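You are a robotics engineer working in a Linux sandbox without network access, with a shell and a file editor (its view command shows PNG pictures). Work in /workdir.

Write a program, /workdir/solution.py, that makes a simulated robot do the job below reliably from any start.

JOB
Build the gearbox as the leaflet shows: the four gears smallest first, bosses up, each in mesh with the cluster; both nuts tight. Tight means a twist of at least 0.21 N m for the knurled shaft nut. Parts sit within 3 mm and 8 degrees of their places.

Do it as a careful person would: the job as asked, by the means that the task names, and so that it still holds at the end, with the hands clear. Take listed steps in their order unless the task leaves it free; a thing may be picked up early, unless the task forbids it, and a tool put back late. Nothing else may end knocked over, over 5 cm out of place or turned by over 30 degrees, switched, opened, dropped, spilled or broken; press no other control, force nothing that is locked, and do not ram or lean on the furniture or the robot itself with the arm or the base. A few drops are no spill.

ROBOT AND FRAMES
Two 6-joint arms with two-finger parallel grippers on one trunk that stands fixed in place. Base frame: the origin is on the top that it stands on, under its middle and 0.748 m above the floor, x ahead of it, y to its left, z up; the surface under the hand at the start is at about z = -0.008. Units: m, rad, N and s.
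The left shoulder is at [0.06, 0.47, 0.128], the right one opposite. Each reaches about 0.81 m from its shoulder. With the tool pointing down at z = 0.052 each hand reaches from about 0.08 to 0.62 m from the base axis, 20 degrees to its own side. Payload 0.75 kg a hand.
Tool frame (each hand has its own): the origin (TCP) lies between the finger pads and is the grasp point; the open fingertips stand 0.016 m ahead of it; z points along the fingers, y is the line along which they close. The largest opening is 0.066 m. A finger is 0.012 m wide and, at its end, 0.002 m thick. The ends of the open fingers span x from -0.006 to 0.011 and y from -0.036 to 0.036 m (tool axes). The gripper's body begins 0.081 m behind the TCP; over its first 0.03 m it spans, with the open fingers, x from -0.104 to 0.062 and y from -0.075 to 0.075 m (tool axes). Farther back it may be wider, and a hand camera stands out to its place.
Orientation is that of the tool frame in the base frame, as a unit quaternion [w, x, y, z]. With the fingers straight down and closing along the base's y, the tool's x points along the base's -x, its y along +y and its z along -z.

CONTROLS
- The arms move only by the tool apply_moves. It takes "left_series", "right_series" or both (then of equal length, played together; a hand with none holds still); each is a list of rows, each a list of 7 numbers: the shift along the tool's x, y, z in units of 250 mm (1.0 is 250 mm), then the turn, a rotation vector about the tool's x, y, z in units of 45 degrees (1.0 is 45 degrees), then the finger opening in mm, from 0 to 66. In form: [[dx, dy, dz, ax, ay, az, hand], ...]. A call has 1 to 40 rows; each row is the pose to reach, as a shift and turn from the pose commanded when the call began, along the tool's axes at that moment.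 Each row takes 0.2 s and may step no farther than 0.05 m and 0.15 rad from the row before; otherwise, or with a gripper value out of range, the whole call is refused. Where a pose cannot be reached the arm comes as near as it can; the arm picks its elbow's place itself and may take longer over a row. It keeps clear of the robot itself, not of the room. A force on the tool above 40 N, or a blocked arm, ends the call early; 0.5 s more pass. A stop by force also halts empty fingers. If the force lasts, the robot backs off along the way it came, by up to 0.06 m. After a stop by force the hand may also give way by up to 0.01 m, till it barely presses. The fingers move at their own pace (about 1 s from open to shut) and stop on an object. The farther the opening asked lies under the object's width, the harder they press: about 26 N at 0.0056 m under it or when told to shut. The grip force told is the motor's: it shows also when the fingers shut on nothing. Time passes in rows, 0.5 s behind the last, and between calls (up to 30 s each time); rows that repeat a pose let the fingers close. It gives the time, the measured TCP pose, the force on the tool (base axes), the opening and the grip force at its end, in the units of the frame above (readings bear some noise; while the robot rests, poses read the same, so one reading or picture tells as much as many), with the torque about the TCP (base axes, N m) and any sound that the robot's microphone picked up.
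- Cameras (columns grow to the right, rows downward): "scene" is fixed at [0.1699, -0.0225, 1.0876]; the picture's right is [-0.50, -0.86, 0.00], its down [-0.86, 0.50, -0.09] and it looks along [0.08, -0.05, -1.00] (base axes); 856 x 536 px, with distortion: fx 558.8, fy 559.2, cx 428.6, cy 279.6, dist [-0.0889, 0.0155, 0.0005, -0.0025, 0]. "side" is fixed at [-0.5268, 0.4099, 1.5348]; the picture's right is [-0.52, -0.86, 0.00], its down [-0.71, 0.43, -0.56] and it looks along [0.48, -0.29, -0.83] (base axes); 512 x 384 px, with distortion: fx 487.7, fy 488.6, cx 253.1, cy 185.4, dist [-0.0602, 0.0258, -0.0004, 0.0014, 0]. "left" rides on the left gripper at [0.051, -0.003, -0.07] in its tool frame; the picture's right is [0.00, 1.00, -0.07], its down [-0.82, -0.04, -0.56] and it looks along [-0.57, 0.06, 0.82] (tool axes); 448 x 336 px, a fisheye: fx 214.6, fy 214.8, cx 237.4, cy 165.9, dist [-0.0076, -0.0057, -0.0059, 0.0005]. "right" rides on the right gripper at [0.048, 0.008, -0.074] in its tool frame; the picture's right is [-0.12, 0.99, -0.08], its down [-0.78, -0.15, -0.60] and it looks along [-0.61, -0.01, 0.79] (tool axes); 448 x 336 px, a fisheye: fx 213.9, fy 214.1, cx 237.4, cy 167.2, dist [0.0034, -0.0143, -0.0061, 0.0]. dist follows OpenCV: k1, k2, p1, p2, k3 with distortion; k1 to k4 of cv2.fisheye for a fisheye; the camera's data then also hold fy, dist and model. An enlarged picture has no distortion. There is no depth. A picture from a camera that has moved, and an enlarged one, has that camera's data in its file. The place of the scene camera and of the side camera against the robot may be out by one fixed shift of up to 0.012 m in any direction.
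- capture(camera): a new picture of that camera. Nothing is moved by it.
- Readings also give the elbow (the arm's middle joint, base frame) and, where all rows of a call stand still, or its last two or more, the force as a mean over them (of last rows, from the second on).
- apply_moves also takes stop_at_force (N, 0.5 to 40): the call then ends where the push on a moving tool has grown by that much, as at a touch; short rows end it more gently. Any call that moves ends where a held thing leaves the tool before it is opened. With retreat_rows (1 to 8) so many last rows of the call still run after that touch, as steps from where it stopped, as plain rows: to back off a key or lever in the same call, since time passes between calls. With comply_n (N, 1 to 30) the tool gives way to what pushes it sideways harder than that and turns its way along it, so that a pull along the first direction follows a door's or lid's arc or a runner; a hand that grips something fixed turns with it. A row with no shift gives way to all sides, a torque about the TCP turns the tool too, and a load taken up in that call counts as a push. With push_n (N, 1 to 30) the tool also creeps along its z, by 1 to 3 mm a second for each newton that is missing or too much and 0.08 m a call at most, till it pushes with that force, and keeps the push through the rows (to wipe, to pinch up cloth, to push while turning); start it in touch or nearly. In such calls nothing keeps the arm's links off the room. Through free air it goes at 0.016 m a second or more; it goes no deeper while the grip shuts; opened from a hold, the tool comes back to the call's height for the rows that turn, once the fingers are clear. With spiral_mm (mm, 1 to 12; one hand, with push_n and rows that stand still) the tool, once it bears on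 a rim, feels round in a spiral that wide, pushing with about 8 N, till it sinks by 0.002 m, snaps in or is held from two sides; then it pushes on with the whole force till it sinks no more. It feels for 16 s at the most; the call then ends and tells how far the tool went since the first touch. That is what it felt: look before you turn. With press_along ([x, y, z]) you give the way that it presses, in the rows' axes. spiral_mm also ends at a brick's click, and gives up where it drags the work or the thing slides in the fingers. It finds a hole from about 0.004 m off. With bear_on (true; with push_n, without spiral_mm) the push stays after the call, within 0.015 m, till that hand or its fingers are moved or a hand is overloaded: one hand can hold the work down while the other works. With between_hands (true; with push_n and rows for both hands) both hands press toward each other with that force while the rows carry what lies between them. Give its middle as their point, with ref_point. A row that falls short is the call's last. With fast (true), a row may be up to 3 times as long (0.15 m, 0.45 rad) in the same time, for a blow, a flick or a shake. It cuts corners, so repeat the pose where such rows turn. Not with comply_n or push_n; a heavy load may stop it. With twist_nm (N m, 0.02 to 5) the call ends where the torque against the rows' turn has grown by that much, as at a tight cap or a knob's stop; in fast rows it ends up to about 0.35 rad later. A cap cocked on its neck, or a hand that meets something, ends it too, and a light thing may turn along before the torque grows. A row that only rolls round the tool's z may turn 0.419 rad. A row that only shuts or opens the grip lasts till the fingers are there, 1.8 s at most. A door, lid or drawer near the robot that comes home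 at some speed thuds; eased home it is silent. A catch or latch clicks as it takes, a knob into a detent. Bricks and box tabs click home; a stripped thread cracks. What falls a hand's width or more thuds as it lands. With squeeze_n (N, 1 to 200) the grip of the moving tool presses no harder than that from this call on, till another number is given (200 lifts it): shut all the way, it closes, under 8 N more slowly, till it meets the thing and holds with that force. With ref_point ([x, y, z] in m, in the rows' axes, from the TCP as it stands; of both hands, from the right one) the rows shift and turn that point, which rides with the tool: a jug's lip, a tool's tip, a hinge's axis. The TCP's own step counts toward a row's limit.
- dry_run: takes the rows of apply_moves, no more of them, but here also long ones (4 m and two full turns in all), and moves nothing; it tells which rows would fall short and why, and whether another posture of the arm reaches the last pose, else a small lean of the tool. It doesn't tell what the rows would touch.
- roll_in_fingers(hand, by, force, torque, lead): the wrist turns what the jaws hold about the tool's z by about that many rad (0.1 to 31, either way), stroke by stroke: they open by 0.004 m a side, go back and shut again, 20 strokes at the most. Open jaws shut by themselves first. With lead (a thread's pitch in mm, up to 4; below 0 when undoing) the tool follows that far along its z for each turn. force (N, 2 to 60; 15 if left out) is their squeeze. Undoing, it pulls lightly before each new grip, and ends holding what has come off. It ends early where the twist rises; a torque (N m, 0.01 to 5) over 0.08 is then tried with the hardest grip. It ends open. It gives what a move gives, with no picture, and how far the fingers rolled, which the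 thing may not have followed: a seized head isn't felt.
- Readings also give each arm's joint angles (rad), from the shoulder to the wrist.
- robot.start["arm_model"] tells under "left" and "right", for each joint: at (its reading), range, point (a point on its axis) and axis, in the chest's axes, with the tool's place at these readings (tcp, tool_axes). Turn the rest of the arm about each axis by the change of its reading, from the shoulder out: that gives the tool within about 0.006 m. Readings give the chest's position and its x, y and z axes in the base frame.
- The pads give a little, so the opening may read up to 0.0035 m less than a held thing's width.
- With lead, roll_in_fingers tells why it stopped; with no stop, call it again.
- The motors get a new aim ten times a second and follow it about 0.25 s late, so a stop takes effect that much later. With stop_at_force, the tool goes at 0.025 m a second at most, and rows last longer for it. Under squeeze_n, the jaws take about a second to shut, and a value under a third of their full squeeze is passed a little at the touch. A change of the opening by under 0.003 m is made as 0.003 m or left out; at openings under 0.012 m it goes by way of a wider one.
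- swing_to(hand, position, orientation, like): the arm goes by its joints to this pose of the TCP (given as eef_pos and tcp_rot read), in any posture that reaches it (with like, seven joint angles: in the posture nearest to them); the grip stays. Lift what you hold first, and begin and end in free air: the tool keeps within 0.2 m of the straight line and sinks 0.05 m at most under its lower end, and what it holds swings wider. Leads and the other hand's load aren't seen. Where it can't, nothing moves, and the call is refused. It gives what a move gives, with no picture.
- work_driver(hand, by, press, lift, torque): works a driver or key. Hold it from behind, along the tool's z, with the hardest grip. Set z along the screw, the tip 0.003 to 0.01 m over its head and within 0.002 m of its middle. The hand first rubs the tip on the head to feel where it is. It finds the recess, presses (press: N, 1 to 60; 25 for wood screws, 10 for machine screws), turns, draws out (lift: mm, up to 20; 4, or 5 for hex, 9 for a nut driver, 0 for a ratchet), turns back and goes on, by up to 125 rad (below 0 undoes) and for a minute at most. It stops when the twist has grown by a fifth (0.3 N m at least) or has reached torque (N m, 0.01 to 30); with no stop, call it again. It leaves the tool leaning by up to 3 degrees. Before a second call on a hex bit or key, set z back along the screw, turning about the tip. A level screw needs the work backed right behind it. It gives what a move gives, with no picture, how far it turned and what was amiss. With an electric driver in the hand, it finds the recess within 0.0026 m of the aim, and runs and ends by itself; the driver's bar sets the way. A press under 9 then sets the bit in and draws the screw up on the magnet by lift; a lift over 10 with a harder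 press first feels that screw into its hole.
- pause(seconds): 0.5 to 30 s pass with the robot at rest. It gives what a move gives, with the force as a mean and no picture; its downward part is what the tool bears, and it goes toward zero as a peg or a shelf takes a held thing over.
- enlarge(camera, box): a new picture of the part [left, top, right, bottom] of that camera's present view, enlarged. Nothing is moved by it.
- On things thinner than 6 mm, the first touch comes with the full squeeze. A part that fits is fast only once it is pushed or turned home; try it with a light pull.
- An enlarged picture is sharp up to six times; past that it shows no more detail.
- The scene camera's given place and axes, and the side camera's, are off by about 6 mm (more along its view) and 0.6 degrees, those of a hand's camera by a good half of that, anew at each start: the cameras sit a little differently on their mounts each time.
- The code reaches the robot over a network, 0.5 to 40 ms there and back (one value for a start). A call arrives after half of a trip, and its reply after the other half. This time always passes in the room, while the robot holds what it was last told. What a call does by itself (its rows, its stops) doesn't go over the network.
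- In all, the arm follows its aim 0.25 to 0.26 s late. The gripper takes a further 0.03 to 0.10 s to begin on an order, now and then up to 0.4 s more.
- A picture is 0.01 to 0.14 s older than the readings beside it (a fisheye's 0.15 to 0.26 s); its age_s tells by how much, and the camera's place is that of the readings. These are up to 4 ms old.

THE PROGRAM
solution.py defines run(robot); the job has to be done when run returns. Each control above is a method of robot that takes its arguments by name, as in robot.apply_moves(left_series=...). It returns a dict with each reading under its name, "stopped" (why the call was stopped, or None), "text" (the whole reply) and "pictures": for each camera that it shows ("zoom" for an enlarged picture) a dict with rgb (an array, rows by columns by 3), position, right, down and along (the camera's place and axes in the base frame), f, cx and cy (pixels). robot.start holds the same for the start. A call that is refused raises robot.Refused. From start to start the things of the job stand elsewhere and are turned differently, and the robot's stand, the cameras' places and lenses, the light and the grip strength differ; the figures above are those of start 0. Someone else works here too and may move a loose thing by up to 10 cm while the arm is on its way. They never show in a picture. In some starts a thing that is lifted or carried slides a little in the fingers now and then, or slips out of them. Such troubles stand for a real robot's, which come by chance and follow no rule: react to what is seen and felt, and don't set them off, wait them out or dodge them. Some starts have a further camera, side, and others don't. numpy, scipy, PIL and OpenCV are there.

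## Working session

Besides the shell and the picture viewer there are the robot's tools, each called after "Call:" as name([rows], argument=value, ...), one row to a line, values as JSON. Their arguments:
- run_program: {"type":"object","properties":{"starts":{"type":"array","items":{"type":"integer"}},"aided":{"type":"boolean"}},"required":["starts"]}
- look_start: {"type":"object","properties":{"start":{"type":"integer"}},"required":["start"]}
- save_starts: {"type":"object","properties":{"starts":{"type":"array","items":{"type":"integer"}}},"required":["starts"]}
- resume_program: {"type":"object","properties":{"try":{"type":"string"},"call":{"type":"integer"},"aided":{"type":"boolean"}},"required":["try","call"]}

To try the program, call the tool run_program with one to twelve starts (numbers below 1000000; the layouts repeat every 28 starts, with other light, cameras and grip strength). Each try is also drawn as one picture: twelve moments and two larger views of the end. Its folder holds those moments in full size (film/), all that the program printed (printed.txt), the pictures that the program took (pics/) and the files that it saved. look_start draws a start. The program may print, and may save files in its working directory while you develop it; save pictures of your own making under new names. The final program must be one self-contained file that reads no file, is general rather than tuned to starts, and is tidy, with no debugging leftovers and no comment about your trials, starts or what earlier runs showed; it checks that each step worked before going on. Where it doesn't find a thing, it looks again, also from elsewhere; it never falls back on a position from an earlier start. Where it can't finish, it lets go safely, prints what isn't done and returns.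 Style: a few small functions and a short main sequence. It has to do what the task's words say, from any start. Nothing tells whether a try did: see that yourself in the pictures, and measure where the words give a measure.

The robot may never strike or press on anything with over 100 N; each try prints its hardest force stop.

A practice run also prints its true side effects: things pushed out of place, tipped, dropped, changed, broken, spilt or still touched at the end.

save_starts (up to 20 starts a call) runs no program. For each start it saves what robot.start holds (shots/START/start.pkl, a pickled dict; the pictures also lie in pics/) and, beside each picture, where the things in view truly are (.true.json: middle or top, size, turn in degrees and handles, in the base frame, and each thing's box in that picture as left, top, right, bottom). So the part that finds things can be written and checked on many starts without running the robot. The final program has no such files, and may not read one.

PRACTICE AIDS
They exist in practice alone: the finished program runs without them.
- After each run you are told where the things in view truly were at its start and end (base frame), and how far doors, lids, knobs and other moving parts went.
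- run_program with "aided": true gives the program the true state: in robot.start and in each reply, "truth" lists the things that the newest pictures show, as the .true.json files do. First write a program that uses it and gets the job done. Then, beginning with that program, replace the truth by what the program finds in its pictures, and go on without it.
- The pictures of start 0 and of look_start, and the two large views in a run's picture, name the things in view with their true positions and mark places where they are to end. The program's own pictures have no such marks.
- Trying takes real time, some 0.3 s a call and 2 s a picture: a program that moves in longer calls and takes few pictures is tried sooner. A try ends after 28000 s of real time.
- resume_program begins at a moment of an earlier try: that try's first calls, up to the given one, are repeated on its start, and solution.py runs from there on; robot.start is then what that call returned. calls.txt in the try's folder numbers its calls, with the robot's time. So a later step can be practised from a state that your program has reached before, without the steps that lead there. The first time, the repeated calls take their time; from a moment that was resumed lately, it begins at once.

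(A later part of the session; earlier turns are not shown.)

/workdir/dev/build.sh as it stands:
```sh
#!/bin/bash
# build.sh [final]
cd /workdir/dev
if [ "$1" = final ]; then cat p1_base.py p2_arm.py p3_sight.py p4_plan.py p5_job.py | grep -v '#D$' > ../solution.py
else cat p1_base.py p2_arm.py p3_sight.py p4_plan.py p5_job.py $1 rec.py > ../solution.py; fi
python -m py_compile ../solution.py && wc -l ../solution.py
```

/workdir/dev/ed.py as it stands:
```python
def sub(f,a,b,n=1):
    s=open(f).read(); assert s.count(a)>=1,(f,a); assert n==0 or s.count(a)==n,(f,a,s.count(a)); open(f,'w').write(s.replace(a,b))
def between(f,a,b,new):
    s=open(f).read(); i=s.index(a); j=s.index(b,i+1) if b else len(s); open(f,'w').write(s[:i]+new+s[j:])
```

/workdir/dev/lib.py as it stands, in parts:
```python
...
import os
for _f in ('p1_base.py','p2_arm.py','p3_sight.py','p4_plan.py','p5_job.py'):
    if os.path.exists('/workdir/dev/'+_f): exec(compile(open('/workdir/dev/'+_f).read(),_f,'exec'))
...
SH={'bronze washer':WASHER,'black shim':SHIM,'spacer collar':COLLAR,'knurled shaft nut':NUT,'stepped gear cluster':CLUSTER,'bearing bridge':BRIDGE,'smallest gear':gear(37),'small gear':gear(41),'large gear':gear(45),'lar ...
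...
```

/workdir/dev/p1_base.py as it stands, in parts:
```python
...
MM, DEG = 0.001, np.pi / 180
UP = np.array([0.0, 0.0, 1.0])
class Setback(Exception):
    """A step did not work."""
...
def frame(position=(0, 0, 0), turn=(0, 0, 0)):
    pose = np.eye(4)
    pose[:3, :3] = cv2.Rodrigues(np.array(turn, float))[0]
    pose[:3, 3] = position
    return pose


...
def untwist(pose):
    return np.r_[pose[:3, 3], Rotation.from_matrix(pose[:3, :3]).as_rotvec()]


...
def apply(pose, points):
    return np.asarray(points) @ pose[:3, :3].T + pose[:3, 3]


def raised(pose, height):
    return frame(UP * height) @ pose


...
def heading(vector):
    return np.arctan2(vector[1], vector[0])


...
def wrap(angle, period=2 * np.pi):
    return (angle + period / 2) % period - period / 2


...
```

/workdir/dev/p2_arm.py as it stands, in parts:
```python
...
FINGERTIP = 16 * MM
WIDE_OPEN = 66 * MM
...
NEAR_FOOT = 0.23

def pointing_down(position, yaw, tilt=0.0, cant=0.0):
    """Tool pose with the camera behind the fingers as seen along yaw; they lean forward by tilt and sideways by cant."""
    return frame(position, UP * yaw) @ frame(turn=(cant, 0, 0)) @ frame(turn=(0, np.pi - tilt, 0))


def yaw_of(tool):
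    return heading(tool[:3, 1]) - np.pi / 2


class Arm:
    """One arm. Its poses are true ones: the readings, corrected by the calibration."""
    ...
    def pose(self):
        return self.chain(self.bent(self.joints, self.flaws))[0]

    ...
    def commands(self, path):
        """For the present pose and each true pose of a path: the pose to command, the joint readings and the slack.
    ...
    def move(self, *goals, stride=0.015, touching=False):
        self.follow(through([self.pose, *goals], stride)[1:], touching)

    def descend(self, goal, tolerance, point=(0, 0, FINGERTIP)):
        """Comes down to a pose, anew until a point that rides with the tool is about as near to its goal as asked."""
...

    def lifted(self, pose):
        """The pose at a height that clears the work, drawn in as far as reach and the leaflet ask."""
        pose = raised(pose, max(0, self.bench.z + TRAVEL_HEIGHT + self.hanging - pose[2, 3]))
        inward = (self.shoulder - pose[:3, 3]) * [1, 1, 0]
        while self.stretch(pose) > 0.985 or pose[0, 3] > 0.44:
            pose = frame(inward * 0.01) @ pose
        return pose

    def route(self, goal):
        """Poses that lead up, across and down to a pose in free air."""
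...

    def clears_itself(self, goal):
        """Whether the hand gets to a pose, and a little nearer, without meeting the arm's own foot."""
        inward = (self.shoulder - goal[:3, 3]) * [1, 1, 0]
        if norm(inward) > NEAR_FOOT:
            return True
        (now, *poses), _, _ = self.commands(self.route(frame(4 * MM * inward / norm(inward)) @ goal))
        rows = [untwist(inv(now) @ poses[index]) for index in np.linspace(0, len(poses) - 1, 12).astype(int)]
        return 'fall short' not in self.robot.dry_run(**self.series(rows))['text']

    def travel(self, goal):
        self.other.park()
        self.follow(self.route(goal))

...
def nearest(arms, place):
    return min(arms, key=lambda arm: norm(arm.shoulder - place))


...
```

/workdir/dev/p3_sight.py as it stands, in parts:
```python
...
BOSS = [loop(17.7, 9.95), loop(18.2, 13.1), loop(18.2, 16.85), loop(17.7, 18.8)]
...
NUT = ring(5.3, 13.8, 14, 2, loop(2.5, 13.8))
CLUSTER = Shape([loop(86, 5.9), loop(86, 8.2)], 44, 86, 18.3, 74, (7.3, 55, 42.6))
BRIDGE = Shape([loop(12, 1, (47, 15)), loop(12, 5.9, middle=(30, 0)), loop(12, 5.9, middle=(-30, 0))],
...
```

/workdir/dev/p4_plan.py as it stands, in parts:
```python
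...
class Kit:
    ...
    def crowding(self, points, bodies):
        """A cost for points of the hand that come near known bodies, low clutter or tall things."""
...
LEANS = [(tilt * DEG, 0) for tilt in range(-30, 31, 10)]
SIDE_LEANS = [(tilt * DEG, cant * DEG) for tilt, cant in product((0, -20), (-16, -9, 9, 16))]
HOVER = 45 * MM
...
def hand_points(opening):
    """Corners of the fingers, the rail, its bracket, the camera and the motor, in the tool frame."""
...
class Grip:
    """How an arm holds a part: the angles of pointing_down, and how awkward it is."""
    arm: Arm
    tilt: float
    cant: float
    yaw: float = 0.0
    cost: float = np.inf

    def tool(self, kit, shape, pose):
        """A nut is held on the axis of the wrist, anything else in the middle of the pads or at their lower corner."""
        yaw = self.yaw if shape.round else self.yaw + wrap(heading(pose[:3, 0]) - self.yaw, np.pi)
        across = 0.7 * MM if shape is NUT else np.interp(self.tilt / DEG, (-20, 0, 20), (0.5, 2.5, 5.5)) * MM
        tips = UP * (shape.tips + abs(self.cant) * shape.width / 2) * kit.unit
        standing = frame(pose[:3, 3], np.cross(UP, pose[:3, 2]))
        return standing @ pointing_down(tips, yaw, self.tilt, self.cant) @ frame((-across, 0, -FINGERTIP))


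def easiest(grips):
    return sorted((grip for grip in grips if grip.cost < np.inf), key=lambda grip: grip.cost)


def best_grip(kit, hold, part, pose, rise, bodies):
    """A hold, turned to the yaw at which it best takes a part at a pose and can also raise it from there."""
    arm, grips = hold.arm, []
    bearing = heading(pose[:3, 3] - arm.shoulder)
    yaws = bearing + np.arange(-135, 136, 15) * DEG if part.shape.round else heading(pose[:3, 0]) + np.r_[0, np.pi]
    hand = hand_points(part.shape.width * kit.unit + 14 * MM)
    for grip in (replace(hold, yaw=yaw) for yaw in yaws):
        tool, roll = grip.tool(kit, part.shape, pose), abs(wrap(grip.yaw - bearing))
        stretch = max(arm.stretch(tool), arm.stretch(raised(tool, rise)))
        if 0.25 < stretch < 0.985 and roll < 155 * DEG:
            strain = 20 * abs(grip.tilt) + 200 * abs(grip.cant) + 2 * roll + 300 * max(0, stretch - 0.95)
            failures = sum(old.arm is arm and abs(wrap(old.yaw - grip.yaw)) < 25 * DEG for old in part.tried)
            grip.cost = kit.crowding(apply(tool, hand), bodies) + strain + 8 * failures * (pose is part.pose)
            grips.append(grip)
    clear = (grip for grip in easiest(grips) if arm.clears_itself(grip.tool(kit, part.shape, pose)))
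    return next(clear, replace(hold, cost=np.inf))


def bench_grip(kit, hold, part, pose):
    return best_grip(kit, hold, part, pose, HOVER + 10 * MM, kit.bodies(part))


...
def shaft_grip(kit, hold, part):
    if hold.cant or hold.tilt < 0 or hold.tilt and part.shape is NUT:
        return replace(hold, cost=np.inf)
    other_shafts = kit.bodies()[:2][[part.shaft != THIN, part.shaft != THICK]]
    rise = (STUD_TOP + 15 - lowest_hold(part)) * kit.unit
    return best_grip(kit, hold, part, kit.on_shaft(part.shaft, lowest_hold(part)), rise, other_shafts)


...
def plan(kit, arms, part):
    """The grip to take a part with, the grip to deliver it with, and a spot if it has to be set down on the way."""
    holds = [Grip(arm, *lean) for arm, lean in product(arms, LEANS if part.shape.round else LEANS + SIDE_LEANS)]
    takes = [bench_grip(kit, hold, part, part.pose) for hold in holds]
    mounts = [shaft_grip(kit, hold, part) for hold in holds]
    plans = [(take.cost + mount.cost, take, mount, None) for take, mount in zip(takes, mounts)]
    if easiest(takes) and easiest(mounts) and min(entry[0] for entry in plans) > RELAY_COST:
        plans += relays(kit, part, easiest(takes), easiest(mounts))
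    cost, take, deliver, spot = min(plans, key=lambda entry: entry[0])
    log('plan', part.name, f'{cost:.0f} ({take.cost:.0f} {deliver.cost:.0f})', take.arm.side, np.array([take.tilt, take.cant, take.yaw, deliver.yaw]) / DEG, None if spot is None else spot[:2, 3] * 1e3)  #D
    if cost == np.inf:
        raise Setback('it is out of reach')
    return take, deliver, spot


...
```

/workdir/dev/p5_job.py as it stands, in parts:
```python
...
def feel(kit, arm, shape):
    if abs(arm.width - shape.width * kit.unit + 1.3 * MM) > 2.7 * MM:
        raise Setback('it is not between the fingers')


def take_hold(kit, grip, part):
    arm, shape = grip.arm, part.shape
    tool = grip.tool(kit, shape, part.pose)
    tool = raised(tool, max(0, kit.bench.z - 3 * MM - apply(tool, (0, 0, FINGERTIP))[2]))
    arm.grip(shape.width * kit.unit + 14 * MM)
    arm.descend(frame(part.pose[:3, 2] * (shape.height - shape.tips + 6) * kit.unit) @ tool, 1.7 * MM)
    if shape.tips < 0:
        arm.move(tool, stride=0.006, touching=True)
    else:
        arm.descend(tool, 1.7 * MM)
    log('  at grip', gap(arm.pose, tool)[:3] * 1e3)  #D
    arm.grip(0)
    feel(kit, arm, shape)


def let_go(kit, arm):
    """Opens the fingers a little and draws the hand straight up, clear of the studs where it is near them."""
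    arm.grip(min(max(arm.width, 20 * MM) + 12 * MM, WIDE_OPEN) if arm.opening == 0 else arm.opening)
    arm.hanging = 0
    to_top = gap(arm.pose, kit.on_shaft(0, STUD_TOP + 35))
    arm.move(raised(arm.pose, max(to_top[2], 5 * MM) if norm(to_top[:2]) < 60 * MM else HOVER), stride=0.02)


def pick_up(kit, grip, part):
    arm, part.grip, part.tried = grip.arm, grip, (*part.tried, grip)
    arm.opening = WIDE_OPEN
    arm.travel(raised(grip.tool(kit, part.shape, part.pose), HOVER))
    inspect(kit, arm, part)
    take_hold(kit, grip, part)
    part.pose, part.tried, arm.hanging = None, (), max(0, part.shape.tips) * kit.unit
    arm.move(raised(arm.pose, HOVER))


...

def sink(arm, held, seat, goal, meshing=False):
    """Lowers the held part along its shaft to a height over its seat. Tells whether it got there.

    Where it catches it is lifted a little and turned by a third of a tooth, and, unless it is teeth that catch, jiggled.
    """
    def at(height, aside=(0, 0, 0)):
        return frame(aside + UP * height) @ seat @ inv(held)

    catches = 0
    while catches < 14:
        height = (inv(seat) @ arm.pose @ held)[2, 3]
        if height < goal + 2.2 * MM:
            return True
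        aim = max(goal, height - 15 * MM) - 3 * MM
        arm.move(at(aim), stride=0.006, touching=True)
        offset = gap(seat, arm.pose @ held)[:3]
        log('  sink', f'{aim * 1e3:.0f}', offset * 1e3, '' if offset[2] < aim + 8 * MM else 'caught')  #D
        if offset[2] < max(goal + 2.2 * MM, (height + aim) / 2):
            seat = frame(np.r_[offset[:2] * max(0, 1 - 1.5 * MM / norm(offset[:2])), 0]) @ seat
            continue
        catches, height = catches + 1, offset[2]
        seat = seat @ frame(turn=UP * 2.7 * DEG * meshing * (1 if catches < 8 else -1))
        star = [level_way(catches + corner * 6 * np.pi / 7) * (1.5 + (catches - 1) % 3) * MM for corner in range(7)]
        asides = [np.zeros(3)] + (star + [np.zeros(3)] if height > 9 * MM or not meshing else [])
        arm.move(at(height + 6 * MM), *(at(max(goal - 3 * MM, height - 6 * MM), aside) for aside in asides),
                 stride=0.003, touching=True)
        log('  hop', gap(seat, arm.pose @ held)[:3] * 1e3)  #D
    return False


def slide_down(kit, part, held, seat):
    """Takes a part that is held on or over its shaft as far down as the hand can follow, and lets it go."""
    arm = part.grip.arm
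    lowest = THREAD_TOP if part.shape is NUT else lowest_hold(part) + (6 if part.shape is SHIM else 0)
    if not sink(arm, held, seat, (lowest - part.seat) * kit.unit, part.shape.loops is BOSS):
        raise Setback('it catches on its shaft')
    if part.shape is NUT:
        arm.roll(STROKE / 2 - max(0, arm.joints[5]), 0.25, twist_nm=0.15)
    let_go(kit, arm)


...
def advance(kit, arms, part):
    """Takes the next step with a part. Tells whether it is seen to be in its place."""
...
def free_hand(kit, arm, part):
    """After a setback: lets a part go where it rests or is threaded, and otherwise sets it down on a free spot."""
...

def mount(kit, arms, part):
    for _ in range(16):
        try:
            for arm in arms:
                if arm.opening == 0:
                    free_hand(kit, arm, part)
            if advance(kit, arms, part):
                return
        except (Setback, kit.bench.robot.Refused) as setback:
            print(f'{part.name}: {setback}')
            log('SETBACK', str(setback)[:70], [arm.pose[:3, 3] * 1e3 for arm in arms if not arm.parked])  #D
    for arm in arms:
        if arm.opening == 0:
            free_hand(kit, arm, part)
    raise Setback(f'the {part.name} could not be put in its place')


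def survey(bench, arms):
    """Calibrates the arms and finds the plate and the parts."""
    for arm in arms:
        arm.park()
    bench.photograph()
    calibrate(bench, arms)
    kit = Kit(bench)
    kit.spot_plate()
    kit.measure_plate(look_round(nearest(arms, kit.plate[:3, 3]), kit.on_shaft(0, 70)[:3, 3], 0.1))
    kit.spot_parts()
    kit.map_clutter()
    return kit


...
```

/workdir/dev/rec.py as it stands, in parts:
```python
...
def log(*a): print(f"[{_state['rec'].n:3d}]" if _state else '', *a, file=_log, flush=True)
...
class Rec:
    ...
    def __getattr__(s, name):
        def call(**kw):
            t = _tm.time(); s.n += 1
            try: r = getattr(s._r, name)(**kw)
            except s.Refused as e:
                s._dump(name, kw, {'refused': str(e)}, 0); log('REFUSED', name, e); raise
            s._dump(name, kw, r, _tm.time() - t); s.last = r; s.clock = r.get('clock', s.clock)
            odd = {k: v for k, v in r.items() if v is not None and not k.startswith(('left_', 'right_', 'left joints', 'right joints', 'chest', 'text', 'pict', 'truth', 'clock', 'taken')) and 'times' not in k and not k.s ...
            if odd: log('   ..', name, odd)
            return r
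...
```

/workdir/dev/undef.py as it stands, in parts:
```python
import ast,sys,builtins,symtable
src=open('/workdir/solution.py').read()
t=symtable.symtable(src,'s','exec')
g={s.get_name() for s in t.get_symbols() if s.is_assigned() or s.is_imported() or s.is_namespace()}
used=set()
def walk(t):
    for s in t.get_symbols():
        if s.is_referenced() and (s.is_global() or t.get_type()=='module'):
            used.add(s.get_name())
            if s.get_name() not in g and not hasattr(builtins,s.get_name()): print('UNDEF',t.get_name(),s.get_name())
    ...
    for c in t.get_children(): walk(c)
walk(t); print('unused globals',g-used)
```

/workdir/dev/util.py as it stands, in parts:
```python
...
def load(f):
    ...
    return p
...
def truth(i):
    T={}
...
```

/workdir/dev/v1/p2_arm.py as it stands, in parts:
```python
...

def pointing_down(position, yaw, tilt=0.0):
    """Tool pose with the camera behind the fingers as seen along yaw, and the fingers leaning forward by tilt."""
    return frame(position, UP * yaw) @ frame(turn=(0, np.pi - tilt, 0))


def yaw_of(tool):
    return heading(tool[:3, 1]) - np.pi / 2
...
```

```bash
cd /workdir/dev && cat > q6.py <<'E'
from lib import *
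for i in range(28):
    S=pickle.load(open(f'/workdir/shots/{i}/start.pkl','rb'))
    class R: start=S
    arms=[Arm(R,s,None) for s in('left','right')]
    for t in truth(i):
        if t['name'] in SH:
            c=np.array(t['centre']); a=nearest(arms,c); d=(c-a.shoulder)[:2]
            if norm(d)<0.215: print(i,t['name'],a.side,round(norm(d)*1e3),round(heading(d)/DEG),c[:2],{k:v for k,v in t.items() if 'turn' in k or 'yaw' in k} if 'bridge' in t['name'] else '')
print(arms[0].shoulder,arms[1].shoulder,arms[0].points, arms[0].limits)
E
python q6.py; python - <<'E'
import pickle
o=pickle.load(open('/workdir/runs/022_start64/dry.pkl','rb'))
for k in [(0,-5,40,0,30),(0,25,40,0,30),(0,-5,40,90,30)]: print(k,o[k])
E
```

```text
1 small gear right 156 52 [ 0.15 -0.35] 
3 smallest gear right 188 42 [ 0.2  -0.34] 
3 large gear right 192 93 [ 0.05 -0.28] 
3 largest gear left 176 -54 [0.17 0.33] 
4 bronze washer left 213 -33 [0.24 0.35] 
4 large gear right 165 18 [ 0.22 -0.42] 
5 knurled shaft nut right 210 52 [ 0.19 -0.3 ] 
6 bronze washer left 185 -34 [0.21 0.37] 
6 spacer collar right 150 49 [ 0.16 -0.36] 
7 knurled shaft nut right 126 27 [ 0.17 -0.41] 
8 smallest gear right 184 1 [ 0.24 -0.47] 
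8 bearing bridge left 153 -44 [0.17 0.36] {'yaw': 33.0}
9 bronze washer left 168 -52 [0.16 0.34] 
9 black shim left 207 -60 [0.16 0.29] 
9 small gear right 170 17 [ 0.22 -0.42] 
10 large gear right 202 84 [ 0.08 -0.27] 
10 knurled shaft nut right 213 39 [ 0.22 -0.34] 
11 spacer collar right 210 31 [ 0.24 -0.36] 
12 smallest gear right 148 84 [ 0.07 -0.32] 
12 large gear right 209 36 [ 0.23 -0.35] 
13 small gear right 192 80 [ 0.09 -0.28] 
13 large gear right 184 37 [ 0.21 -0.36] 
13 knurled shaft nut right 190 -8 [ 0.25 -0.5 ] 
14 smallest gear right 162 52 [ 0.16 -0.34] 
15 large gear right 209 25 [ 0.25 -0.38] 
16 smallest gear right 202 41 [ 0.21 -0.34] 
19 spacer collar right 163 46 [ 0.17 -0.35] 
19 large gear right 156 83 [ 0.08 -0.32] 
19 largest gear right 170 -57 [ 0.15 -0.61] 
19 knurled shaft nut right 121 -4 [ 0.18 -0.48] 
21 bearing bridge left 151 -8 [0.21 0.45] {'yaw': 174.0}
21 knurled shaft nut right 125 13 [ 0.18 -0.44] 
21 knurled shaft nut left 155 -28 [0.2 0.4] 
22 bronze washer left 168 -47 [0.17 0.35] 
22 black shim left 206 -57 [0.17 0.3 ] 
22 knurled shaft nut left 198 -34 [0.23 0.36] 
23 largest gear right 163 76 [ 0.1  -0.31] 
24 large gear right 214 67 [ 0.14 -0.27] 
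24 knurled shaft nut right 134 43 [ 0.16 -0.38] 
26 smallest gear right 157 31 [ 0.2  -0.39] 
27 knurled shaft nut right 169 14 [ 0.22 -0.43] 
[0.06 0.47 0.13] [ 0.06 -0.47  0.13] [[0.06 0.47 0.08]
 [0.06 0.47 0.13]
 [0.18 0.31 0.36]
 [0.29 0.16 0.43]
 [0.35 0.08 0.46]
 [0.35 0.09 0.36]] [[-3.05  3.05]
 [-1.82  1.22]
 [ 0.03  3.11]
 [-3.05  3.05]
 [-1.83  2.2 ]
 [-3.05  3.05]]
(0, -5, 40, 0, 30) right hand would fall short: row 3 (row 3: the arm would meet the robot's body; short by 0.044 m and 0.0 rad; no clear posture reaches the last pose from here)
(0, 25, 40, 0, 30) right hand would fall short: row 3 (row 3: the arm would meet the robot's body; short by 0.055 m and 0.0 rad; no clear posture reaches the last pose from here)
(0, -5, 40, 90, 30) right hand would fall short: row 3 (row 3: the arm would meet the robot's body; short by 0.078 m and 0.0 rad; no clear posture reaches the last pose from here)
```

```bash
cd /workdir/dev && cp -r p*.py old/ 2>/dev/null; mkdir -p v2 && cp p[1-5]_*.py v2/ && cat > e1.py <<'E'
from ed import *
sub('p3_sight.py','18.3, 74,','18.3, 77,')
f='p2_arm.py'
between(f,'def pointing_down','def yaw_of','''def pointing_down(position, yaw, tilt=0.0):
    """Tool pose with the camera behind the fingers as seen along yaw; the fingers lean forward by tilt."""
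    return frame(position, UP * yaw) @ frame(turn=(0, np.pi - tilt, 0))


''')
sub(f,'''    def lifted(self, pose):''','''    def above(self, pose, height):
        """The pose raised; a hand that leans in towards the arm's own foot is drawn back along its fingers."""
        inward = (self.shoulder - pose[:3, 3]) * [1, 1, 0]
        leaning_in = norm(inward) < NEAR_FOOT and pose[:3, 2] @ inward > 0
        return frame(height * (pose[:3, 2] / pose[2, 2] if leaning_in else UP)) @ pose

    def lifted(self, pose):''')
sub(f,'pose = raised(pose, max(0, self.bench.z + TRAVEL','pose = self.above(pose, max(0, self.bench.z + TRAVEL')
between(f,'    def clears_itself','        rows = [untwist(inv(now)','''    def clears_itself(self, goal, margin):
        """Whether the hand gets to a pose, and by a margin farther, without meeting the arm's own foot."""
        inward = (self.shoulder - goal[:3, 3]) * [1, 1, 0]
        if norm(inward) > NEAR_FOOT:
            return True
        (now, *poses), _, _ = self.commands(self.route(frame(margin * (inward / norm(inward) - UP / 2)) @ goal))
''')
f='p4_plan.py'
sub(f,'SIDE_LEANS = [(tilt * DEG, cant * DEG) for tilt, cant in product((0, -20), (-16, -9, 9, 16))]','SKEWED_LEANS = [(tilt * DEG, skew * DEG) for tilt, skew in product((-30, 0, 30), (-40, -25, 25, 40))]')
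sub(f,'LEANS + SIDE_LEANS','LEANS + SKEWED_LEANS')
between(f,'    """How an arm holds a part','def easiest','''    """How an arm holds a part: the angles of pointing_down, the skew of the pads to flat sides, and the awkwardness."""
    arm: Arm
    tilt: float
    skew: float
    yaw: float = 0.0
    cost: float = np.inf

    def tool(self, kit, shape, pose):
        """A nut is held on the axis of the wrist, anything else in the middle of the pads or at their lower corner."""
        yaw = self.yaw if shape.round else self.yaw + wrap(heading(pose[:3, 0]) + self.skew - self.yaw, np.pi)
        across = 0.7 * MM if shape is NUT else np.interp(self.tilt / DEG, (-20, 0, 20), (0.5, 2.5, 5.5)) * MM
        standing = frame(pose[:3, 3], np.cross(UP, pose[:3, 2]))
        return standing @ pointing_down(UP * shape.tips * kit.unit, yaw, self.tilt) @ frame((-across, 0, -FINGERTIP))

    def opening(self, kit, shape):
        return WIDE_OPEN if self.skew else shape.width * kit.unit + 14 * MM


''')
between(f,'    yaws = bearing + np.arange(-135','def bench_grip','''    aligned = heading(pose[:3, 0]) + hold.skew
    yaws = bearing + np.arange(-135, 136, 15) * DEG if part.shape.round else (aligned, aligned + np.pi)
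    hand = hand_points(hold.opening(kit, part.shape))
    for grip in (replace(hold, yaw=yaw) for yaw in yaws):
        tool, roll = grip.tool(kit, part.shape, pose), abs(wrap(grip.yaw - bearing))
        stretch = max(arm.stretch(tool), arm.stretch(raised(tool, rise)))
        if stretch < 0.985 and roll < 155 * DEG:
            strain = 20 * abs(grip.tilt) + 100 * abs(grip.skew) + 2 * roll + 300 * max(0, stretch - 0.95)
            failures = sum(old.arm is arm and abs(wrap(old.yaw - grip.yaw)) < 25 * DEG for old in part.tried)
            grip.cost = kit.crowding(apply(tool, hand), bodies) + strain + 8 * failures * (pose is part.pose)
            grips.append(grip)
    for (margin, risk), grip in product(((13 * MM, 0), (3 * MM, 40)), easiest(grips)):
        if arm.clears_itself(grip.tool(kit, part.shape, pose), margin):
            return replace(grip, cost=grip.cost + risk)
    return replace(hold, cost=np.inf)


''')
sub(f,'if hold.cant or','if hold.skew or'); sub(f,'take.cant','take.skew')
f='p5_job.py'
between(f,'    arm.grip(shape.width * kit.unit + 14 * MM)','    if shape.tips < 0:','''    arm.grip(grip.opening(kit, shape))
    clearance = (shape.height - shape.tips + 6) * kit.unit
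    arm.descend(frame((part.pose[:3, 2] - UP) * clearance) @ arm.above(tool, clearance), 1.7 * MM)
''')
sub(f,'''    arm.grip(0)
    feel(kit, arm, shape)
''','''    arm.grip(0)
    if not (grip.skew and arm.holding):
        feel(kit, arm, shape)
''')
sub(f,'draws the hand straight up,','draws the hand up,')
sub(f,'arm.move(raised(arm.pose, max(to_top','arm.move(arm.above(arm.pose, max(to_top')
sub(f,'arm.travel(raised(grip.tool(kit, part.shape, part.pose), HOVER))','arm.travel(arm.above(grip.tool(kit, part.shape, part.pose), HOVER))')
sub(f,'arm.move(raised(arm.pose, HOVER))','arm.move(arm.above(arm.pose, HOVER))')
sub(f,'def sink(arm, held, seat, goal, meshing=False):','def sink(arm, held, seat, goal, shape):')
sub(f,'''    catches = 0
    while catches < 14:
        height = (inv(seat) @ arm.pose @ held)[2, 3]
        if height < goal + 2.2 * MM:''','''    catches, meshing = 0, shape.loops is BOSS
    while catches < 14:
        height = (inv(seat) @ arm.pose @ held)[2, 3]
        if height < goal + (2.2 if meshing or shape is NUT else 2.2 + min(catches, 3)) * MM:''')
sub(f,'* kit.unit, part.shape.loops is BOSS)','* kit.unit, part.shape)')
between(f,'def mount(','def survey','''def mount(kit, arms, part):
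    """Takes steps with a part until it is in its place, and starts afresh from where it is after each setback."""
    setbacks = []
    for step in range(25):
        try:
            for arm in arms:
                if arm.opening == 0:
                    free_hand(kit, arm, part)
            if step > 20 or len(setbacks) > 7:
                break
            if advance(kit, arms, part):
                return
        except (Setback, kit.bench.robot.Refused) as setback:
            setbacks.append(str(setback))
            log('SETBACK', str(setback)[:70], [arm.pose[:3, 3] * 1e3 for arm in arms if not arm.parked])  #D
    raise Setback(': '.join([f'the {part.name} could not be put in its place', *setbacks[-1:]]))


''')
sub('rec.py',"if odd: log","if odd and name != 'dry_run': log")
E
python e1.py && python undef.py; grep -n "=====" ../runs/021_start64/log.txt ../runs/021_start75/log.txt ../runs/021_start77/log.txt | cut -c1-90; cat exp4.py | head -30
```

```text
unused local slopes step
unused local photograph size
unused local draw grey
unused local series units
unused local clears_itself now
unused local line upright
unused local through stride
unused local through turn
unused local errors flaws
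unused local loop marks
unused local seen_from eye
unused local search_together arguments
unused local errors points
unused local bodies without
unused local hand_points opening
unused local restore n
unused local run kit
unused local run left
unused local run here
unused globals {'run'}
../runs/021_start64/log.txt:18:[ 64] ===== bronze washer 156.1
../runs/021_start64/log.txt:35:[ 95] ===== spacer collar 223.5
../runs/021_start64/log.txt:52:[123] ===== gear cluster 268.5
../runs/021_start64/log.txt:104:[220] ===== smallest gear 414.6
../runs/021_start64/log.txt:130:[258] ===== small gear 466.4
../runs/021_start64/log.txt:158:[307] ===== large gear 552.2
../runs/021_start64/log.txt:177:[338] ===== largest gear 592.6
../runs/021_start64/log.txt:195:[366] ===== black shim 628.7
../runs/021_start64/log.txt:216:[414] ===== bridge 715.8
../runs/021_start75/log.txt:18:[ 64] ===== bronze washer 152.8
../runs/021_start75/log.txt:35:[ 95] ===== spacer collar 221.6
../runs/021_start75/log.txt:94:[170] ===== gear cluster 301.0
../runs/021_start75/log.txt:148:[241] ===== smallest gear 439.2
../runs/021_start75/log.txt:170:[275] ===== small gear 483.7
../runs/021_start75/log.txt:204:[329] ===== large gear 580.1
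../runs/021_start75/log.txt:249:[384] ===== largest gear 614.5
../runs/021_start75/log.txt:304:[454] ===== black shim 661.8
../runs/021_start75/log.txt:352:[526] ===== bridge 806.9
../runs/021_start75/log.txt:366:[550] ===== first nut 841.6
../runs/021_start75/log.txt:408:[641] ===== second nut 1024.0
../runs/021_start77/log.txt:18:[ 64] ===== bronze washer 155.8
../runs/021_start77/log.txt:34:[ 91] ===== spacer collar 210.6
../runs/021_start77/log.txt:51:[120] ===== gear cluster 255.8
../runs/021_start77/log.txt:86:[188] ===== smallest gear 378.7
../runs/021_start77/log.txt:116:[232] ===== small gear 447.6
../runs/021_start77/log.txt:156:[309] ===== large gear 572.4
../runs/021_start77/log.txt:173:[338] ===== largest gear 616.3
../runs/021_start77/log.txt:189:[365] ===== black shim 649.2
../runs/021_start77/log.txt:211:[416] ===== bridge 738.6
../runs/021_start77/log.txt:261:[484] ===== first nut 804.7
../runs/021_start77/log.txt:365:[644] ===== second nut 997.7

def run(robot):
    np.set_printoptions(suppress=True, linewidth=200, formatter={'float':lambda x:f'{x:5.1f}'})
    robot = Rec(robot); f = open('log.txt', 'w')
    def P(*a): print(*a, file=f, flush=True)
    class B: z = 0
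    L, A = [Arm(robot, side, B) for side in ('left', 'right')]
    A.move(pointing_down([0.27, -0.12, 0.2], 1.0))
    def T(name, rows, **kw):
        p, j = A.pose, A.joints
        r = A.play(np.array(rows) * 1e-3, **kw) if rows is not None else A.note(robot.pause(seconds=1))
        P(f'{name:8}', untwist(inv(p) @ A.pose) * 1e3, (A.joints - j) * 1e3, r['clock'])
    Z = [0] * 6
    for _ in range(2): T('pause', None)
    for _ in range(6): T('zero1', [Z])
    for _ in range(2): T('pause', None)
    for _ in range(6): T('zero4', [Z] * 4)
    for _ in range(8): T('y.5', [[0, .5, 0, 0, 0, 0]])
    for _ in range(8): T('y-.5x3', [[0, -.5, 0, 0, 0, 0]] * 3)
    for _ in range(8): T('y.5 stop', [[0, .5, 0, 0, 0, 0]], stop_at_force=30)
    for _ in range(4): T('zerostop', [Z], stop_at_force=30)
    for k in range(8): T('y+-5', [[0, 5 * (-1) ** k, 0, 0, 0, 0]] * 2)
    for k in range(2): T('push', [Z] * 2, push_n=3)
    P(robot.last['text'])
```

```bash
cd /workdir/dev && ./build.sh
```

```text
1450 ../solution.py
```

Call:
run_program(starts=[33,34,35,36,37,40,43,47,49,50,52,57])

```text
start 33: the simulator could not run this start; take another

start 34: the program ran to its end; ended at 1517 s after 1017 calls; force stops 0; side effects: none; picture: runs/023_start34/film.png
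truly, at the start (base frame, m): bronze washer middle [0.213, 0.366, 0.027], turned -89.0 degrees; spacer collar middle [0.158, -0.356, -0.003], turned -152.0 degrees; black shim middle [0.214, 0.317, 0.027], turned -89.0 degrees; stepped gear cluster middle [0.332, 0.202, 0.033], turned -97.0 degrees; smallest gear middle [0.334, -0.331, -0.001], turned 157.0 degrees; small gear middle [0.281, 0.352, -0.001], turned 130.0 degrees; large gear middle [0.066, -0.127, -0.001], turned -120.0 degrees; largest gear middle [0.2, -0.267, -0.001], turned 112.0 degrees; bearing bridge middle [0.322, -0.14, -0.004], turned -103.0 degrees; knurled shaft nut middle [0.426, 0.299, -0.003], turned 114.0 degrees; knurled shaft nut middle [0.356, -0.021, -0.003], turned -24.0 degrees; leaflet middle [0.538, 0.027, 0.128], turned -93.0 degrees; white plug middle [0.51, -0.676, -0.003], turned -89.0 degrees; throttle slide middle [0.337, 0.49, 0.032], turned -64.0 degrees; knurled tower cap middle [0.233, 0.461, 0.007], turned -76.0 degrees
truly, at the end (base frame, m): bronze washer middle [0.234, 0.052, 0.013], turned -102.0 degrees; spacer collar middle [0.234, -0.008, 0.019], turned 128.0 degrees; black shim middle [0.234, -0.007, 0.097], turned -116.0 degrees; stepped gear cluster middle [0.234, 0.052, 0.057], turned -125.0 degrees; smallest gear middle [0.235, -0.007, 0.034], turned -154.0 degrees; small gear middle [0.235, -0.007, 0.052], turned -152.0 degrees; large gear middle [0.235, -0.008, 0.07], turned -116.0 degrees; largest gear middle [0.235, -0.007, 0.087], turned 125.0 degrees; bearing bridge middle [0.235, 0.023, 0.105], turned -89.0 degrees; knurled shaft nut middle [0.235, -0.007, 0.117], turned -84.0 degrees; knurled shaft nut middle [0.234, 0.052, 0.118], turned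 -153.0 degrees; slide spring middle [0.25, 0.665, 0.004], turned -57.0 degrees; orange air filter middle [0.184, 0.55, 0.015], turned -128.0 degrees; brass main jet middle [0.333, 0.649, 0.022], turned -89.0 degrees; silver pilot jet middle [0.334, 0.596, 0.024], turned -89.0 degrees; red choke plunger middle [0.335, 0.543, 0.028], turned -89.0 degrees
The gearbox is built.

start 35: the simulator could not run this start; take another

start 36: the program ran to its end; ended at 1292 s after 753 calls; force stops 0; side effects: none; picture: runs/023_start36/film.png
truly, at the start (base frame, m): bronze washer middle [0.242, 0.262, 0.033], turned -90.0 degrees; spacer collar middle [0.383, -0.407, 0.003], turned 26.0 degrees; black shim middle [0.241, 0.214, 0.033], turned -90.0 degrees; stepped gear cluster middle [0.132, 0.035, 0.038], turned -115.0 degrees; smallest gear middle [0.244, -0.466, 0.005], turned 131.0 degrees; small gear middle [0.417, 0.212, 0.005], turned -88.0 degrees; large gear middle [0.366, -0.256, 0.005], turned -87.0 degrees; largest gear middle [0.248, -0.28, 0.005], turned -48.0 degrees; bearing bridge middle [0.17, 0.363, 0.002], turned 33.0 degrees; knurled shaft nut middle [0.098, -0.223, 0.003], turned 153.0 degrees; knurled shaft nut middle [0.132, -0.098, 0.003], turned -143.0 degrees; knurled tower cap middle [0.319, 0.344, 0.011], turned -34.0 degrees; throttle slide middle [0.368, 0.391, 0.034], turned -65.0 degrees; leaflet middle [0.57, -0.149, 0.125], turned -85.0 degrees; red choke plunger middle [0.368, 0.438, 0.03], turned -90.0 degrees; silver pilot jet middle [0.368, 0.486, 0.027], turned -90.0 degrees
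truly, at the end (base frame, m): spacer collar middle [0.255, -0.111, 0.025], turned 113.0 degrees; black shim middle [0.255, -0.111, 0.102], turned -124.0 degrees; stepped gear cluster middle [0.255, -0.053, 0.062], turned -116.0 degrees; smallest gear middle [0.255, -0.111, 0.04], turned -161.0 degrees; small gear middle [0.254, -0.112, 0.057], turned -150.0 degrees; large gear middle [0.255, -0.111, 0.075], turned -58.0 degrees; largest gear middle [0.255, -0.111, 0.092], turned -27.0 degrees; bearing bridge middle [0.255, -0.083, 0.109], turned 89.0 degrees; knurled shaft nut middle [0.255, -0.053, 0.122], turned 165.0 degrees; knurled shaft nut middle [0.254, -0.111, 0.122], turned 123.0 degrees; orange air filter middle [0.222, 0.537, 0.019], turned -40.0 degrees; float chamber lid middle [0.315, 0.873, 0.004], turned -90.0 degrees; slide spring middle [0.274, 0.509, 0.009], turned -139.0 degrees; brass main jet middle [0.368, 0.534, 0.025], turned -90.0 degrees; blue fuel union middle [0.38, 0.896, 0.003], turned 120.0 degrees
The gearbox is built.

start 37: the program ran to its end; ended at 1534 s after 988 calls; force stops 0; side effects: none; picture: runs/023_start37/film.png
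truly, at the start (base frame, m): bronze washer middle [0.164, 0.338, 0.027], turned -90.0 degrees; spacer collar middle [0.25, -0.296, -0.002], turned -120.0 degrees; black shim middle [0.163, 0.291, 0.027], turned -90.0 degrees; stepped gear cluster middle [0.24, 0.176, 0.032], turned 124.0 degrees; smallest gear middle [0.164, -0.242, 0.0], turned 85.0 degrees; small gear middle [0.222, -0.42, 0.0], turned -41.0 degrees; large gear middle [0.267, -0.203, 0.0], turned -55.0 degrees; largest gear middle [0.337, 0.354, 0.0], turned 91.0 degrees; bearing bridge middle [0.076, 0.236, -0.003], turned -45.0 degrees; knurled shaft nut middle [0.299, 0.024, -0.002], turned -163.0 degrees; knurled shaft nut middle [0.324, 0.166, -0.002], turned 69.0 degrees; throttle slide middle [0.291, 0.463, 0.03], turned -65.0 degrees; knurled tower cap middle [0.225, 0.416, 0.007], turned -34.0 degrees; red choke plunger middle [0.29, 0.513, 0.026], turned -90.0 degrees; silver pilot jet middle [0.291, 0.564, 0.023], turned -90.0 degrees; brass main jet middle [0.291, 0.614, 0.021], turned -90.0 degrees
truly, at the end (base frame, m): bronze washer middle [0.176, 0.023, 0.013], turned -102.0 degrees; spacer collar middle [0.176, -0.034, 0.018], turned -83.0 degrees; black shim middle [0.176, -0.034, 0.094], turned -111.0 degrees; stepped gear cluster middle [0.176, 0.023, 0.055], turned 107.0 degrees; smallest gear middle [0.176, -0.034, 0.034], turned 99.0 degrees; small gear middle [0.176, -0.034, 0.05], turned -111.0 degrees; large gear middle [0.176, -0.034, 0.067], turned -20.0 degrees; largest gear middle [0.175, -0.034, 0.084], turned 37.0 degrees; bearing bridge middle [0.176, -0.006, 0.101], turned -91.0 degrees; knurled shaft nut middle [0.176, -0.034, 0.113], turned 108.0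 degrees; knurled shaft nut middle [0.176, 0.023, 0.114], turned 11.0 degrees; orange air filter middle [0.167, 0.618, 0.015], turned -56.0 degrees; slide spring middle [0.236, 0.63, 0.004], turned -111.0 degrees; brass main jet middle [0.291, 0.614, 0.021], turned -90.0 degrees; silver pilot jet middle [0.291, 0.564, 0.023], turned -90.0 degrees; red choke plunger middle [0.29, 0.513, 0.026], turned -90.0 degrees
The gearbox is built.

start 40: the program ran to its end; ended at 1311 s after 806 calls; force stops 0; side effects: none; picture: runs/023_start40/film.png
truly, at the start (base frame, m): bronze washer middle [0.214, 0.188, 0.026], turned -91.0 degrees; spacer collar middle [0.308, -0.275, -0.003], turned -140.0 degrees; black shim middle [0.213, 0.14, 0.026], turned -91.0 degrees; stepped gear cluster middle [0.327, 0.073, 0.032], turned -164.0 degrees; smallest gear middle [0.074, -0.323, -0.001], turned 81.0 degrees; small gear middle [0.289, -0.578, -0.001], turned 1.0 degrees; large gear middle [0.229, -0.347, -0.001], turned 2.0 degrees; largest gear middle [0.31, 0.201, -0.001], turned 124.0 degrees; bearing bridge middle [0.038, 0.192, -0.004], turned -13.0 degrees; knurled shaft nut middle [0.089, -0.094, -0.003], turned -121.0 degrees; knurled shaft nut middle [0.303, -0.001, -0.003], turned -97.0 degrees; leaflet middle [0.505, -0.297, 0.121], turned -88.0 degrees; throttle slide middle [0.343, 0.31, 0.03], turned -66.0 degrees; knurled tower cap middle [0.239, 0.307, 0.006], turned -56.0 degrees; red choke plunger middle [0.343, 0.36, 0.026], turned -91.0 degrees; orange air filter middle [0.183, 0.357, 0.014], turned -48.0 degrees
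truly, at the end (base frame, m): bronze washer middle [0.222, -0.128, 0.013], turned -108.0 degrees; spacer collar middle [0.221, -0.185, 0.018], turned -123.0 degrees; black shim middle [0.22, -0.185, 0.095], turned -110.0 degrees; stepped gear cluster middle [0.222, -0.128, 0.055], turned 165.0 degrees; smallest gear middle [0.22, -0.185, 0.033], turned 61.0 degrees; small gear middle [0.22, -0.185, 0.051], turned 89.0 degrees; large gear middle [0.221, -0.185, 0.068], turned 23.0 degrees; largest gear middle [0.22, -0.185, 0.085], turned 88.0 degrees; bearing bridge middle [0.221, -0.157, 0.102], turned -92.0 degrees; knurled shaft nut middle [0.22, -0.185, 0.114], turned -148.0 degrees; knurled shaft nut middle [0.222, -0.128, 0.114], turned -137.0 degrees; blue fuel union middle [0.364, 0.819, -0.004], turned 119.0 degrees
The gearbox is built.

start 43: the program ran to its end; ended at 1286 s after 678 calls; force stops 0; side effects: none; picture: runs/023_start43/film.png
truly, at the start (base frame, m): bronze washer middle [0.243, 0.266, 0.034], turned -84.0 degrees; spacer collar middle [0.193, -0.111, 0.005], turned 81.0 degrees; black shim middle [0.247, 0.219, 0.034], turned -84.0 degrees; stepped gear cluster middle [0.131, 0.157, 0.039], turned 21.0 degrees; smallest gear middle [0.423, -0.262, 0.007], turned -19.0 degrees; small gear middle [0.087, -0.095, 0.007], turned -88.0 degrees; large gear middle [0.249, -0.381, 0.007], turned 94.0 degrees; largest gear middle [0.112, -0.212, 0.007], turned 23.0 degrees; bearing bridge middle [0.34, 0.178, 0.004], turned 30.0 degrees; knurled shaft nut middle [0.421, -0.475, 0.005], turned 153.0 degrees; knurled shaft nut middle [0.286, -0.247, 0.005], turned -44.0 degrees; leaflet middle [0.564, 0.006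, 0.127], turned -86.0 degrees; throttle slide middle [0.355, 0.407, 0.036], turned -59.0 degrees; knurled tower cap middle [0.216, 0.399, 0.013], turned -51.0 degrees; red choke plunger middle [0.349, 0.455, 0.032], turned -84.0 degrees; orange air filter middle [0.281, 0.457, 0.021], turned -97.0 degrees
truly, at the end (base frame, m): bronze washer middle [0.29, -0.046, 0.02], turned -103.0 degrees; spacer collar middle [0.295, -0.103, 0.026], turned 58.0 degrees; black shim middle [0.295, -0.103, 0.101], turned 128.0 degrees; stepped gear cluster middle [0.29, -0.046, 0.062], turned 33.0 degrees; smallest gear middle [0.296, -0.103, 0.041], turned 29.0 degrees; small gear middle [0.295, -0.102, 0.057], turned 3.0 degrees; large gear middle [0.295, -0.103, 0.074], turned 132.0 degrees; largest gear middle [0.295, -0.102, 0.091], turned 3.0 degrees; bearing bridge middle [0.293, -0.075, 0.108], turned -84.0 degrees; knurled shaft nut middle [0.289, -0.047, 0.121], turned -67.0 degrees; knurled shaft nut middle [0.295, -0.103, 0.12], turned 26.0 degrees; slide spring middle [0.291, 0.574, 0.01], turned -83.0 degrees; brass main jet middle [0.339, 0.551, 0.027], turned -84.0 degrees; silver pilot jet middle [0.344, 0.503, 0.029], turned -84.0 degrees; leaflet middle [0.486, 0.729, 0.127], turned -84.0 degrees; orange air filter middle [0.281, 0.457, 0.021], turned -97.0 degrees
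The gearbox is built.

start 47: the simulator could not run this start; take another

start 49: the program ran to its end; ended at 1901 s after 1350 calls; force stops 0; side effects: none; picture: runs/023_start49/film.png
truly, at the start (base frame, m): bronze washer middle [0.281, 0.347, 0.03], turned -92.0 degrees; spacer collar middle [0.383, 0.026, 0.0], turned -90.0 degrees; black shim middle [0.279, 0.299, 0.03], turned -92.0 degrees; stepped gear cluster middle [0.175, 0.173, 0.035], turned 133.0 degrees; smallest gear middle [0.344, -0.182, 0.002], turned -115.0 degrees; small gear middle [0.349, 0.198, 0.002], turned -55.0 degrees; large gear middle [0.361, -0.409, 0.002], turned -74.0 degrees; largest gear middle [0.11, -0.149, 0.002], turned 118.0 degrees; bearing bridge middle [0.209, 0.449, -0.001], turned 174.0 degrees; knurled shaft nut middle [0.182, -0.441, 0.0], turned -65.0 degrees; knurled shaft nut middle [0.197, 0.397, 0.0], turned -163.0 degrees; throttle slide middle [0.412, 0.471, 0.031], turned -67.0 degrees; red choke plunger middle [0.413, 0.518, 0.027], turned -92.0 degrees; silver pilot jet middle [0.415, 0.566, 0.024], turned -92.0 degrees; knurled tower cap middle [0.35, 0.533, 0.009], turned -115.0 degrees; brass main jet middle [0.417, 0.614, 0.022], turned -92.0 degrees
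truly, at the end (base frame, m): bronze washer middle [0.283, 0.031, 0.016], turned -108.0 degrees; spacer collar middle [0.28, -0.026, 0.021], turned -113.0 degrees; black shim middle [0.281, -0.027, 0.098], turned -121.0 degrees; stepped gear cluster middle [0.283, 0.031, 0.059], turned 134.0 degrees; smallest gear middle [0.28, -0.027, 0.037], turned -78.0 degrees; small gear middle [0.281, -0.026, 0.054], turned 58.0 degrees; large gear middle [0.281, -0.026, 0.071], turned -8.0 degrees; largest gear middle [0.28, -0.027, 0.088], turned 103.0 degrees; bearing bridge middle [0.282, 0.002, 0.105], turned 87.0 degrees; knurled shaft nut middle [0.283, 0.031, 0.118], turned 82.0 degrees; knurled shaft nut middle [0.28, -0.026, 0.117], turned 12.0 degrees; orange air filter middle [0.257, 0.573, 0.016], turned -49.0 degrees; slide spring middle [0.332, 0.635, 0.007], turned -49.0 degrees; brass main jet middle [0.417, 0.614, 0.022], turned -92.0 degrees; knurled tower cap middle [0.35, 0.533, 0.009], turned -115.0 degrees; silver pilot jet middle [0.415, 0.566, 0.024], turned -92.0 degrees
The gearbox is built.

start 50: the program ran to its end; ended at 1696 s after 889 calls; force stops 0; side effects: none; picture: runs/023_start50/film.png
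truly, at the start (base frame, m): bronze washer middle [0.174, 0.346, 0.028], turned -92.0 degrees; spacer collar middle [0.384, -0.287, -0.002], turned 161.0 degrees; black shim middle [0.172, 0.297, 0.028], turned -92.0 degrees; stepped gear cluster middle [0.01, 0.176, 0.033], turned -111.0 degrees; smallest gear middle [0.333, 0.287, 0.0], turned -119.0 degrees; small gear middle [-0.011, -0.159, 0.0], turned -146.0 degrees; large gear middle [0.111, -0.205, 0.0], turned -18.0 degrees; largest gear middle [0.248, -0.351, 0.0], turned 114.0 degrees; bearing bridge middle [0.316, 0.067, -0.003], turned 126.0 degrees; knurled shaft nut middle [0.225, 0.36, -0.002], turned -157.0 degrees; knurled shaft nut middle [0.248, -0.252, -0.002], turned -77.0 degrees; throttle slide middle [0.304, 0.472, 0.027], turned -67.0 degrees; knurled tower cap middle [0.245, 0.442, 0.006], turned -152.0 degrees; red choke plunger middle [0.305, 0.518, 0.024], turned -92.0 degrees; orange air filter middle [0.216, 0.513, 0.013], turned -37.0 degrees; silver pilot jet middle [0.307, 0.564, 0.021], turned -92.0 degrees
truly, at the end (base frame, m): bronze washer middle [0.177, 0.03, 0.014], turned 107.0 degrees; spacer collar middle [0.175, -0.029, 0.019], turned -154.0 degrees; black shim middle [0.174, -0.028, 0.097], turned -114.0 degrees; stepped gear cluster middle [0.177, 0.03, 0.057], turned -81.0 degrees; smallest gear middle [0.175, -0.028, 0.035], turned -32.0 degrees; small gear middle [0.175, -0.028, 0.052], turned -97.0 degrees; large gear middle [0.175, -0.028, 0.07], turned -23.0 degrees; largest gear middle [0.175, -0.028, 0.087], turned 157.0 degrees; bearing bridge middle [0.176, 0.0, 0.105], turned 88.0 degrees; knurled shaft nut middle [0.174, -0.028, 0.117], turned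 -172.0 degrees; knurled shaft nut middle [0.177, 0.03, 0.118], turned -10.0 degrees; slide spring middle [0.213, 0.657, 0.005], turned -133.0 degrees; brass main jet middle [0.309, 0.611, 0.019], turned -92.0 degrees; silver pilot jet middle [0.307, 0.564, 0.021], turned -92.0 degrees; orange air filter middle [0.216, 0.513, 0.013], turned -37.0 degrees; red choke plunger middle [0.305, 0.518, 0.024], turned -92.0 degrees
The gearbox is built.

start 52: the program ran to its end; ended at 1160 s after 782 calls; force stops 1, the hardest at 51 N; side effects: none; picture: runs/023_start52/film.png
truly, at the start (base frame, m): bronze washer middle [0.239, 0.279, 0.034], turned -90.0 degrees; spacer collar middle [0.335, -0.197, 0.005], turned -87.0 degrees; black shim middle [0.239, 0.231, 0.034], turned -90.0 degrees; stepped gear cluster middle [0.137, 0.156, 0.04], turned -151.0 degrees; smallest gear middle [0.34, -0.317, 0.007], turned -5.0 degrees; small gear middle [0.397, -0.445, 0.007], turned -112.0 degrees; large gear middle [0.144, -0.273, 0.007], turned 124.0 degrees; largest gear middle [0.45, 0.276, 0.007], turned 50.0 degrees; bearing bridge middle [0.304, 0.153, 0.004], turned 90.0 degrees; knurled shaft nut middle [0.158, -0.378, 0.005], turned -125.0 degrees; knurled shaft nut middle [0.098, -0.054, 0.005], turned 72.0 degrees; leaflet middle [0.48, -0.011, 0.128], turned -86.0 degrees; throttle slide middle [0.364, 0.406, 0.038], turned -65.0 degrees; knurled tower cap middle [0.3, 0.389, 0.014], turned -106.0 degrees; white plug middle [0.524, -0.766, 0.005], turned -90.0 degrees; red choke plunger middle [0.362, 0.456, 0.034], turned -90.0 degrees
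truly, at the end (base frame, m): bronze washer middle [0.256, -0.037, 0.021], turned -99.0 degrees; spacer collar middle [0.257, -0.094, 0.026], turned 9.0 degrees; black shim middle [0.256, -0.094, 0.103], turned -121.0 degrees; stepped gear cluster middle [0.256, -0.036, 0.063], turned -140.0 degrees; smallest gear middle [0.257, -0.094, 0.042], turned 40.0 degrees; small gear middle [0.257, -0.094, 0.059], turned -39.0 degrees; large gear middle [0.256, -0.094, 0.076], turned 119.0 degrees; largest gear middle [0.257, -0.094, 0.093], turned 23.0 degrees; bearing bridge middle [0.256, -0.066, 0.11], turned 90.0 degrees; knurled shaft nut middle [0.256, -0.037, 0.123], turned -171.0 degrees; knurled shaft nut middle [0.256, -0.094, 0.122], turned -72.0 degrees; slide spring middle [0.323, 0.601, 0.012], turned -70.0 degrees; orange air filter middle [0.197, 0.467, 0.022], turned -32.0 degrees; brass main jet middle [0.362, 0.556, 0.029], turned -90.0 degrees; silver pilot jet middle [0.362, 0.506, 0.031], turned -90.0 degrees
The gearbox is built.

start 57: the simulator could not run this start; take another
```

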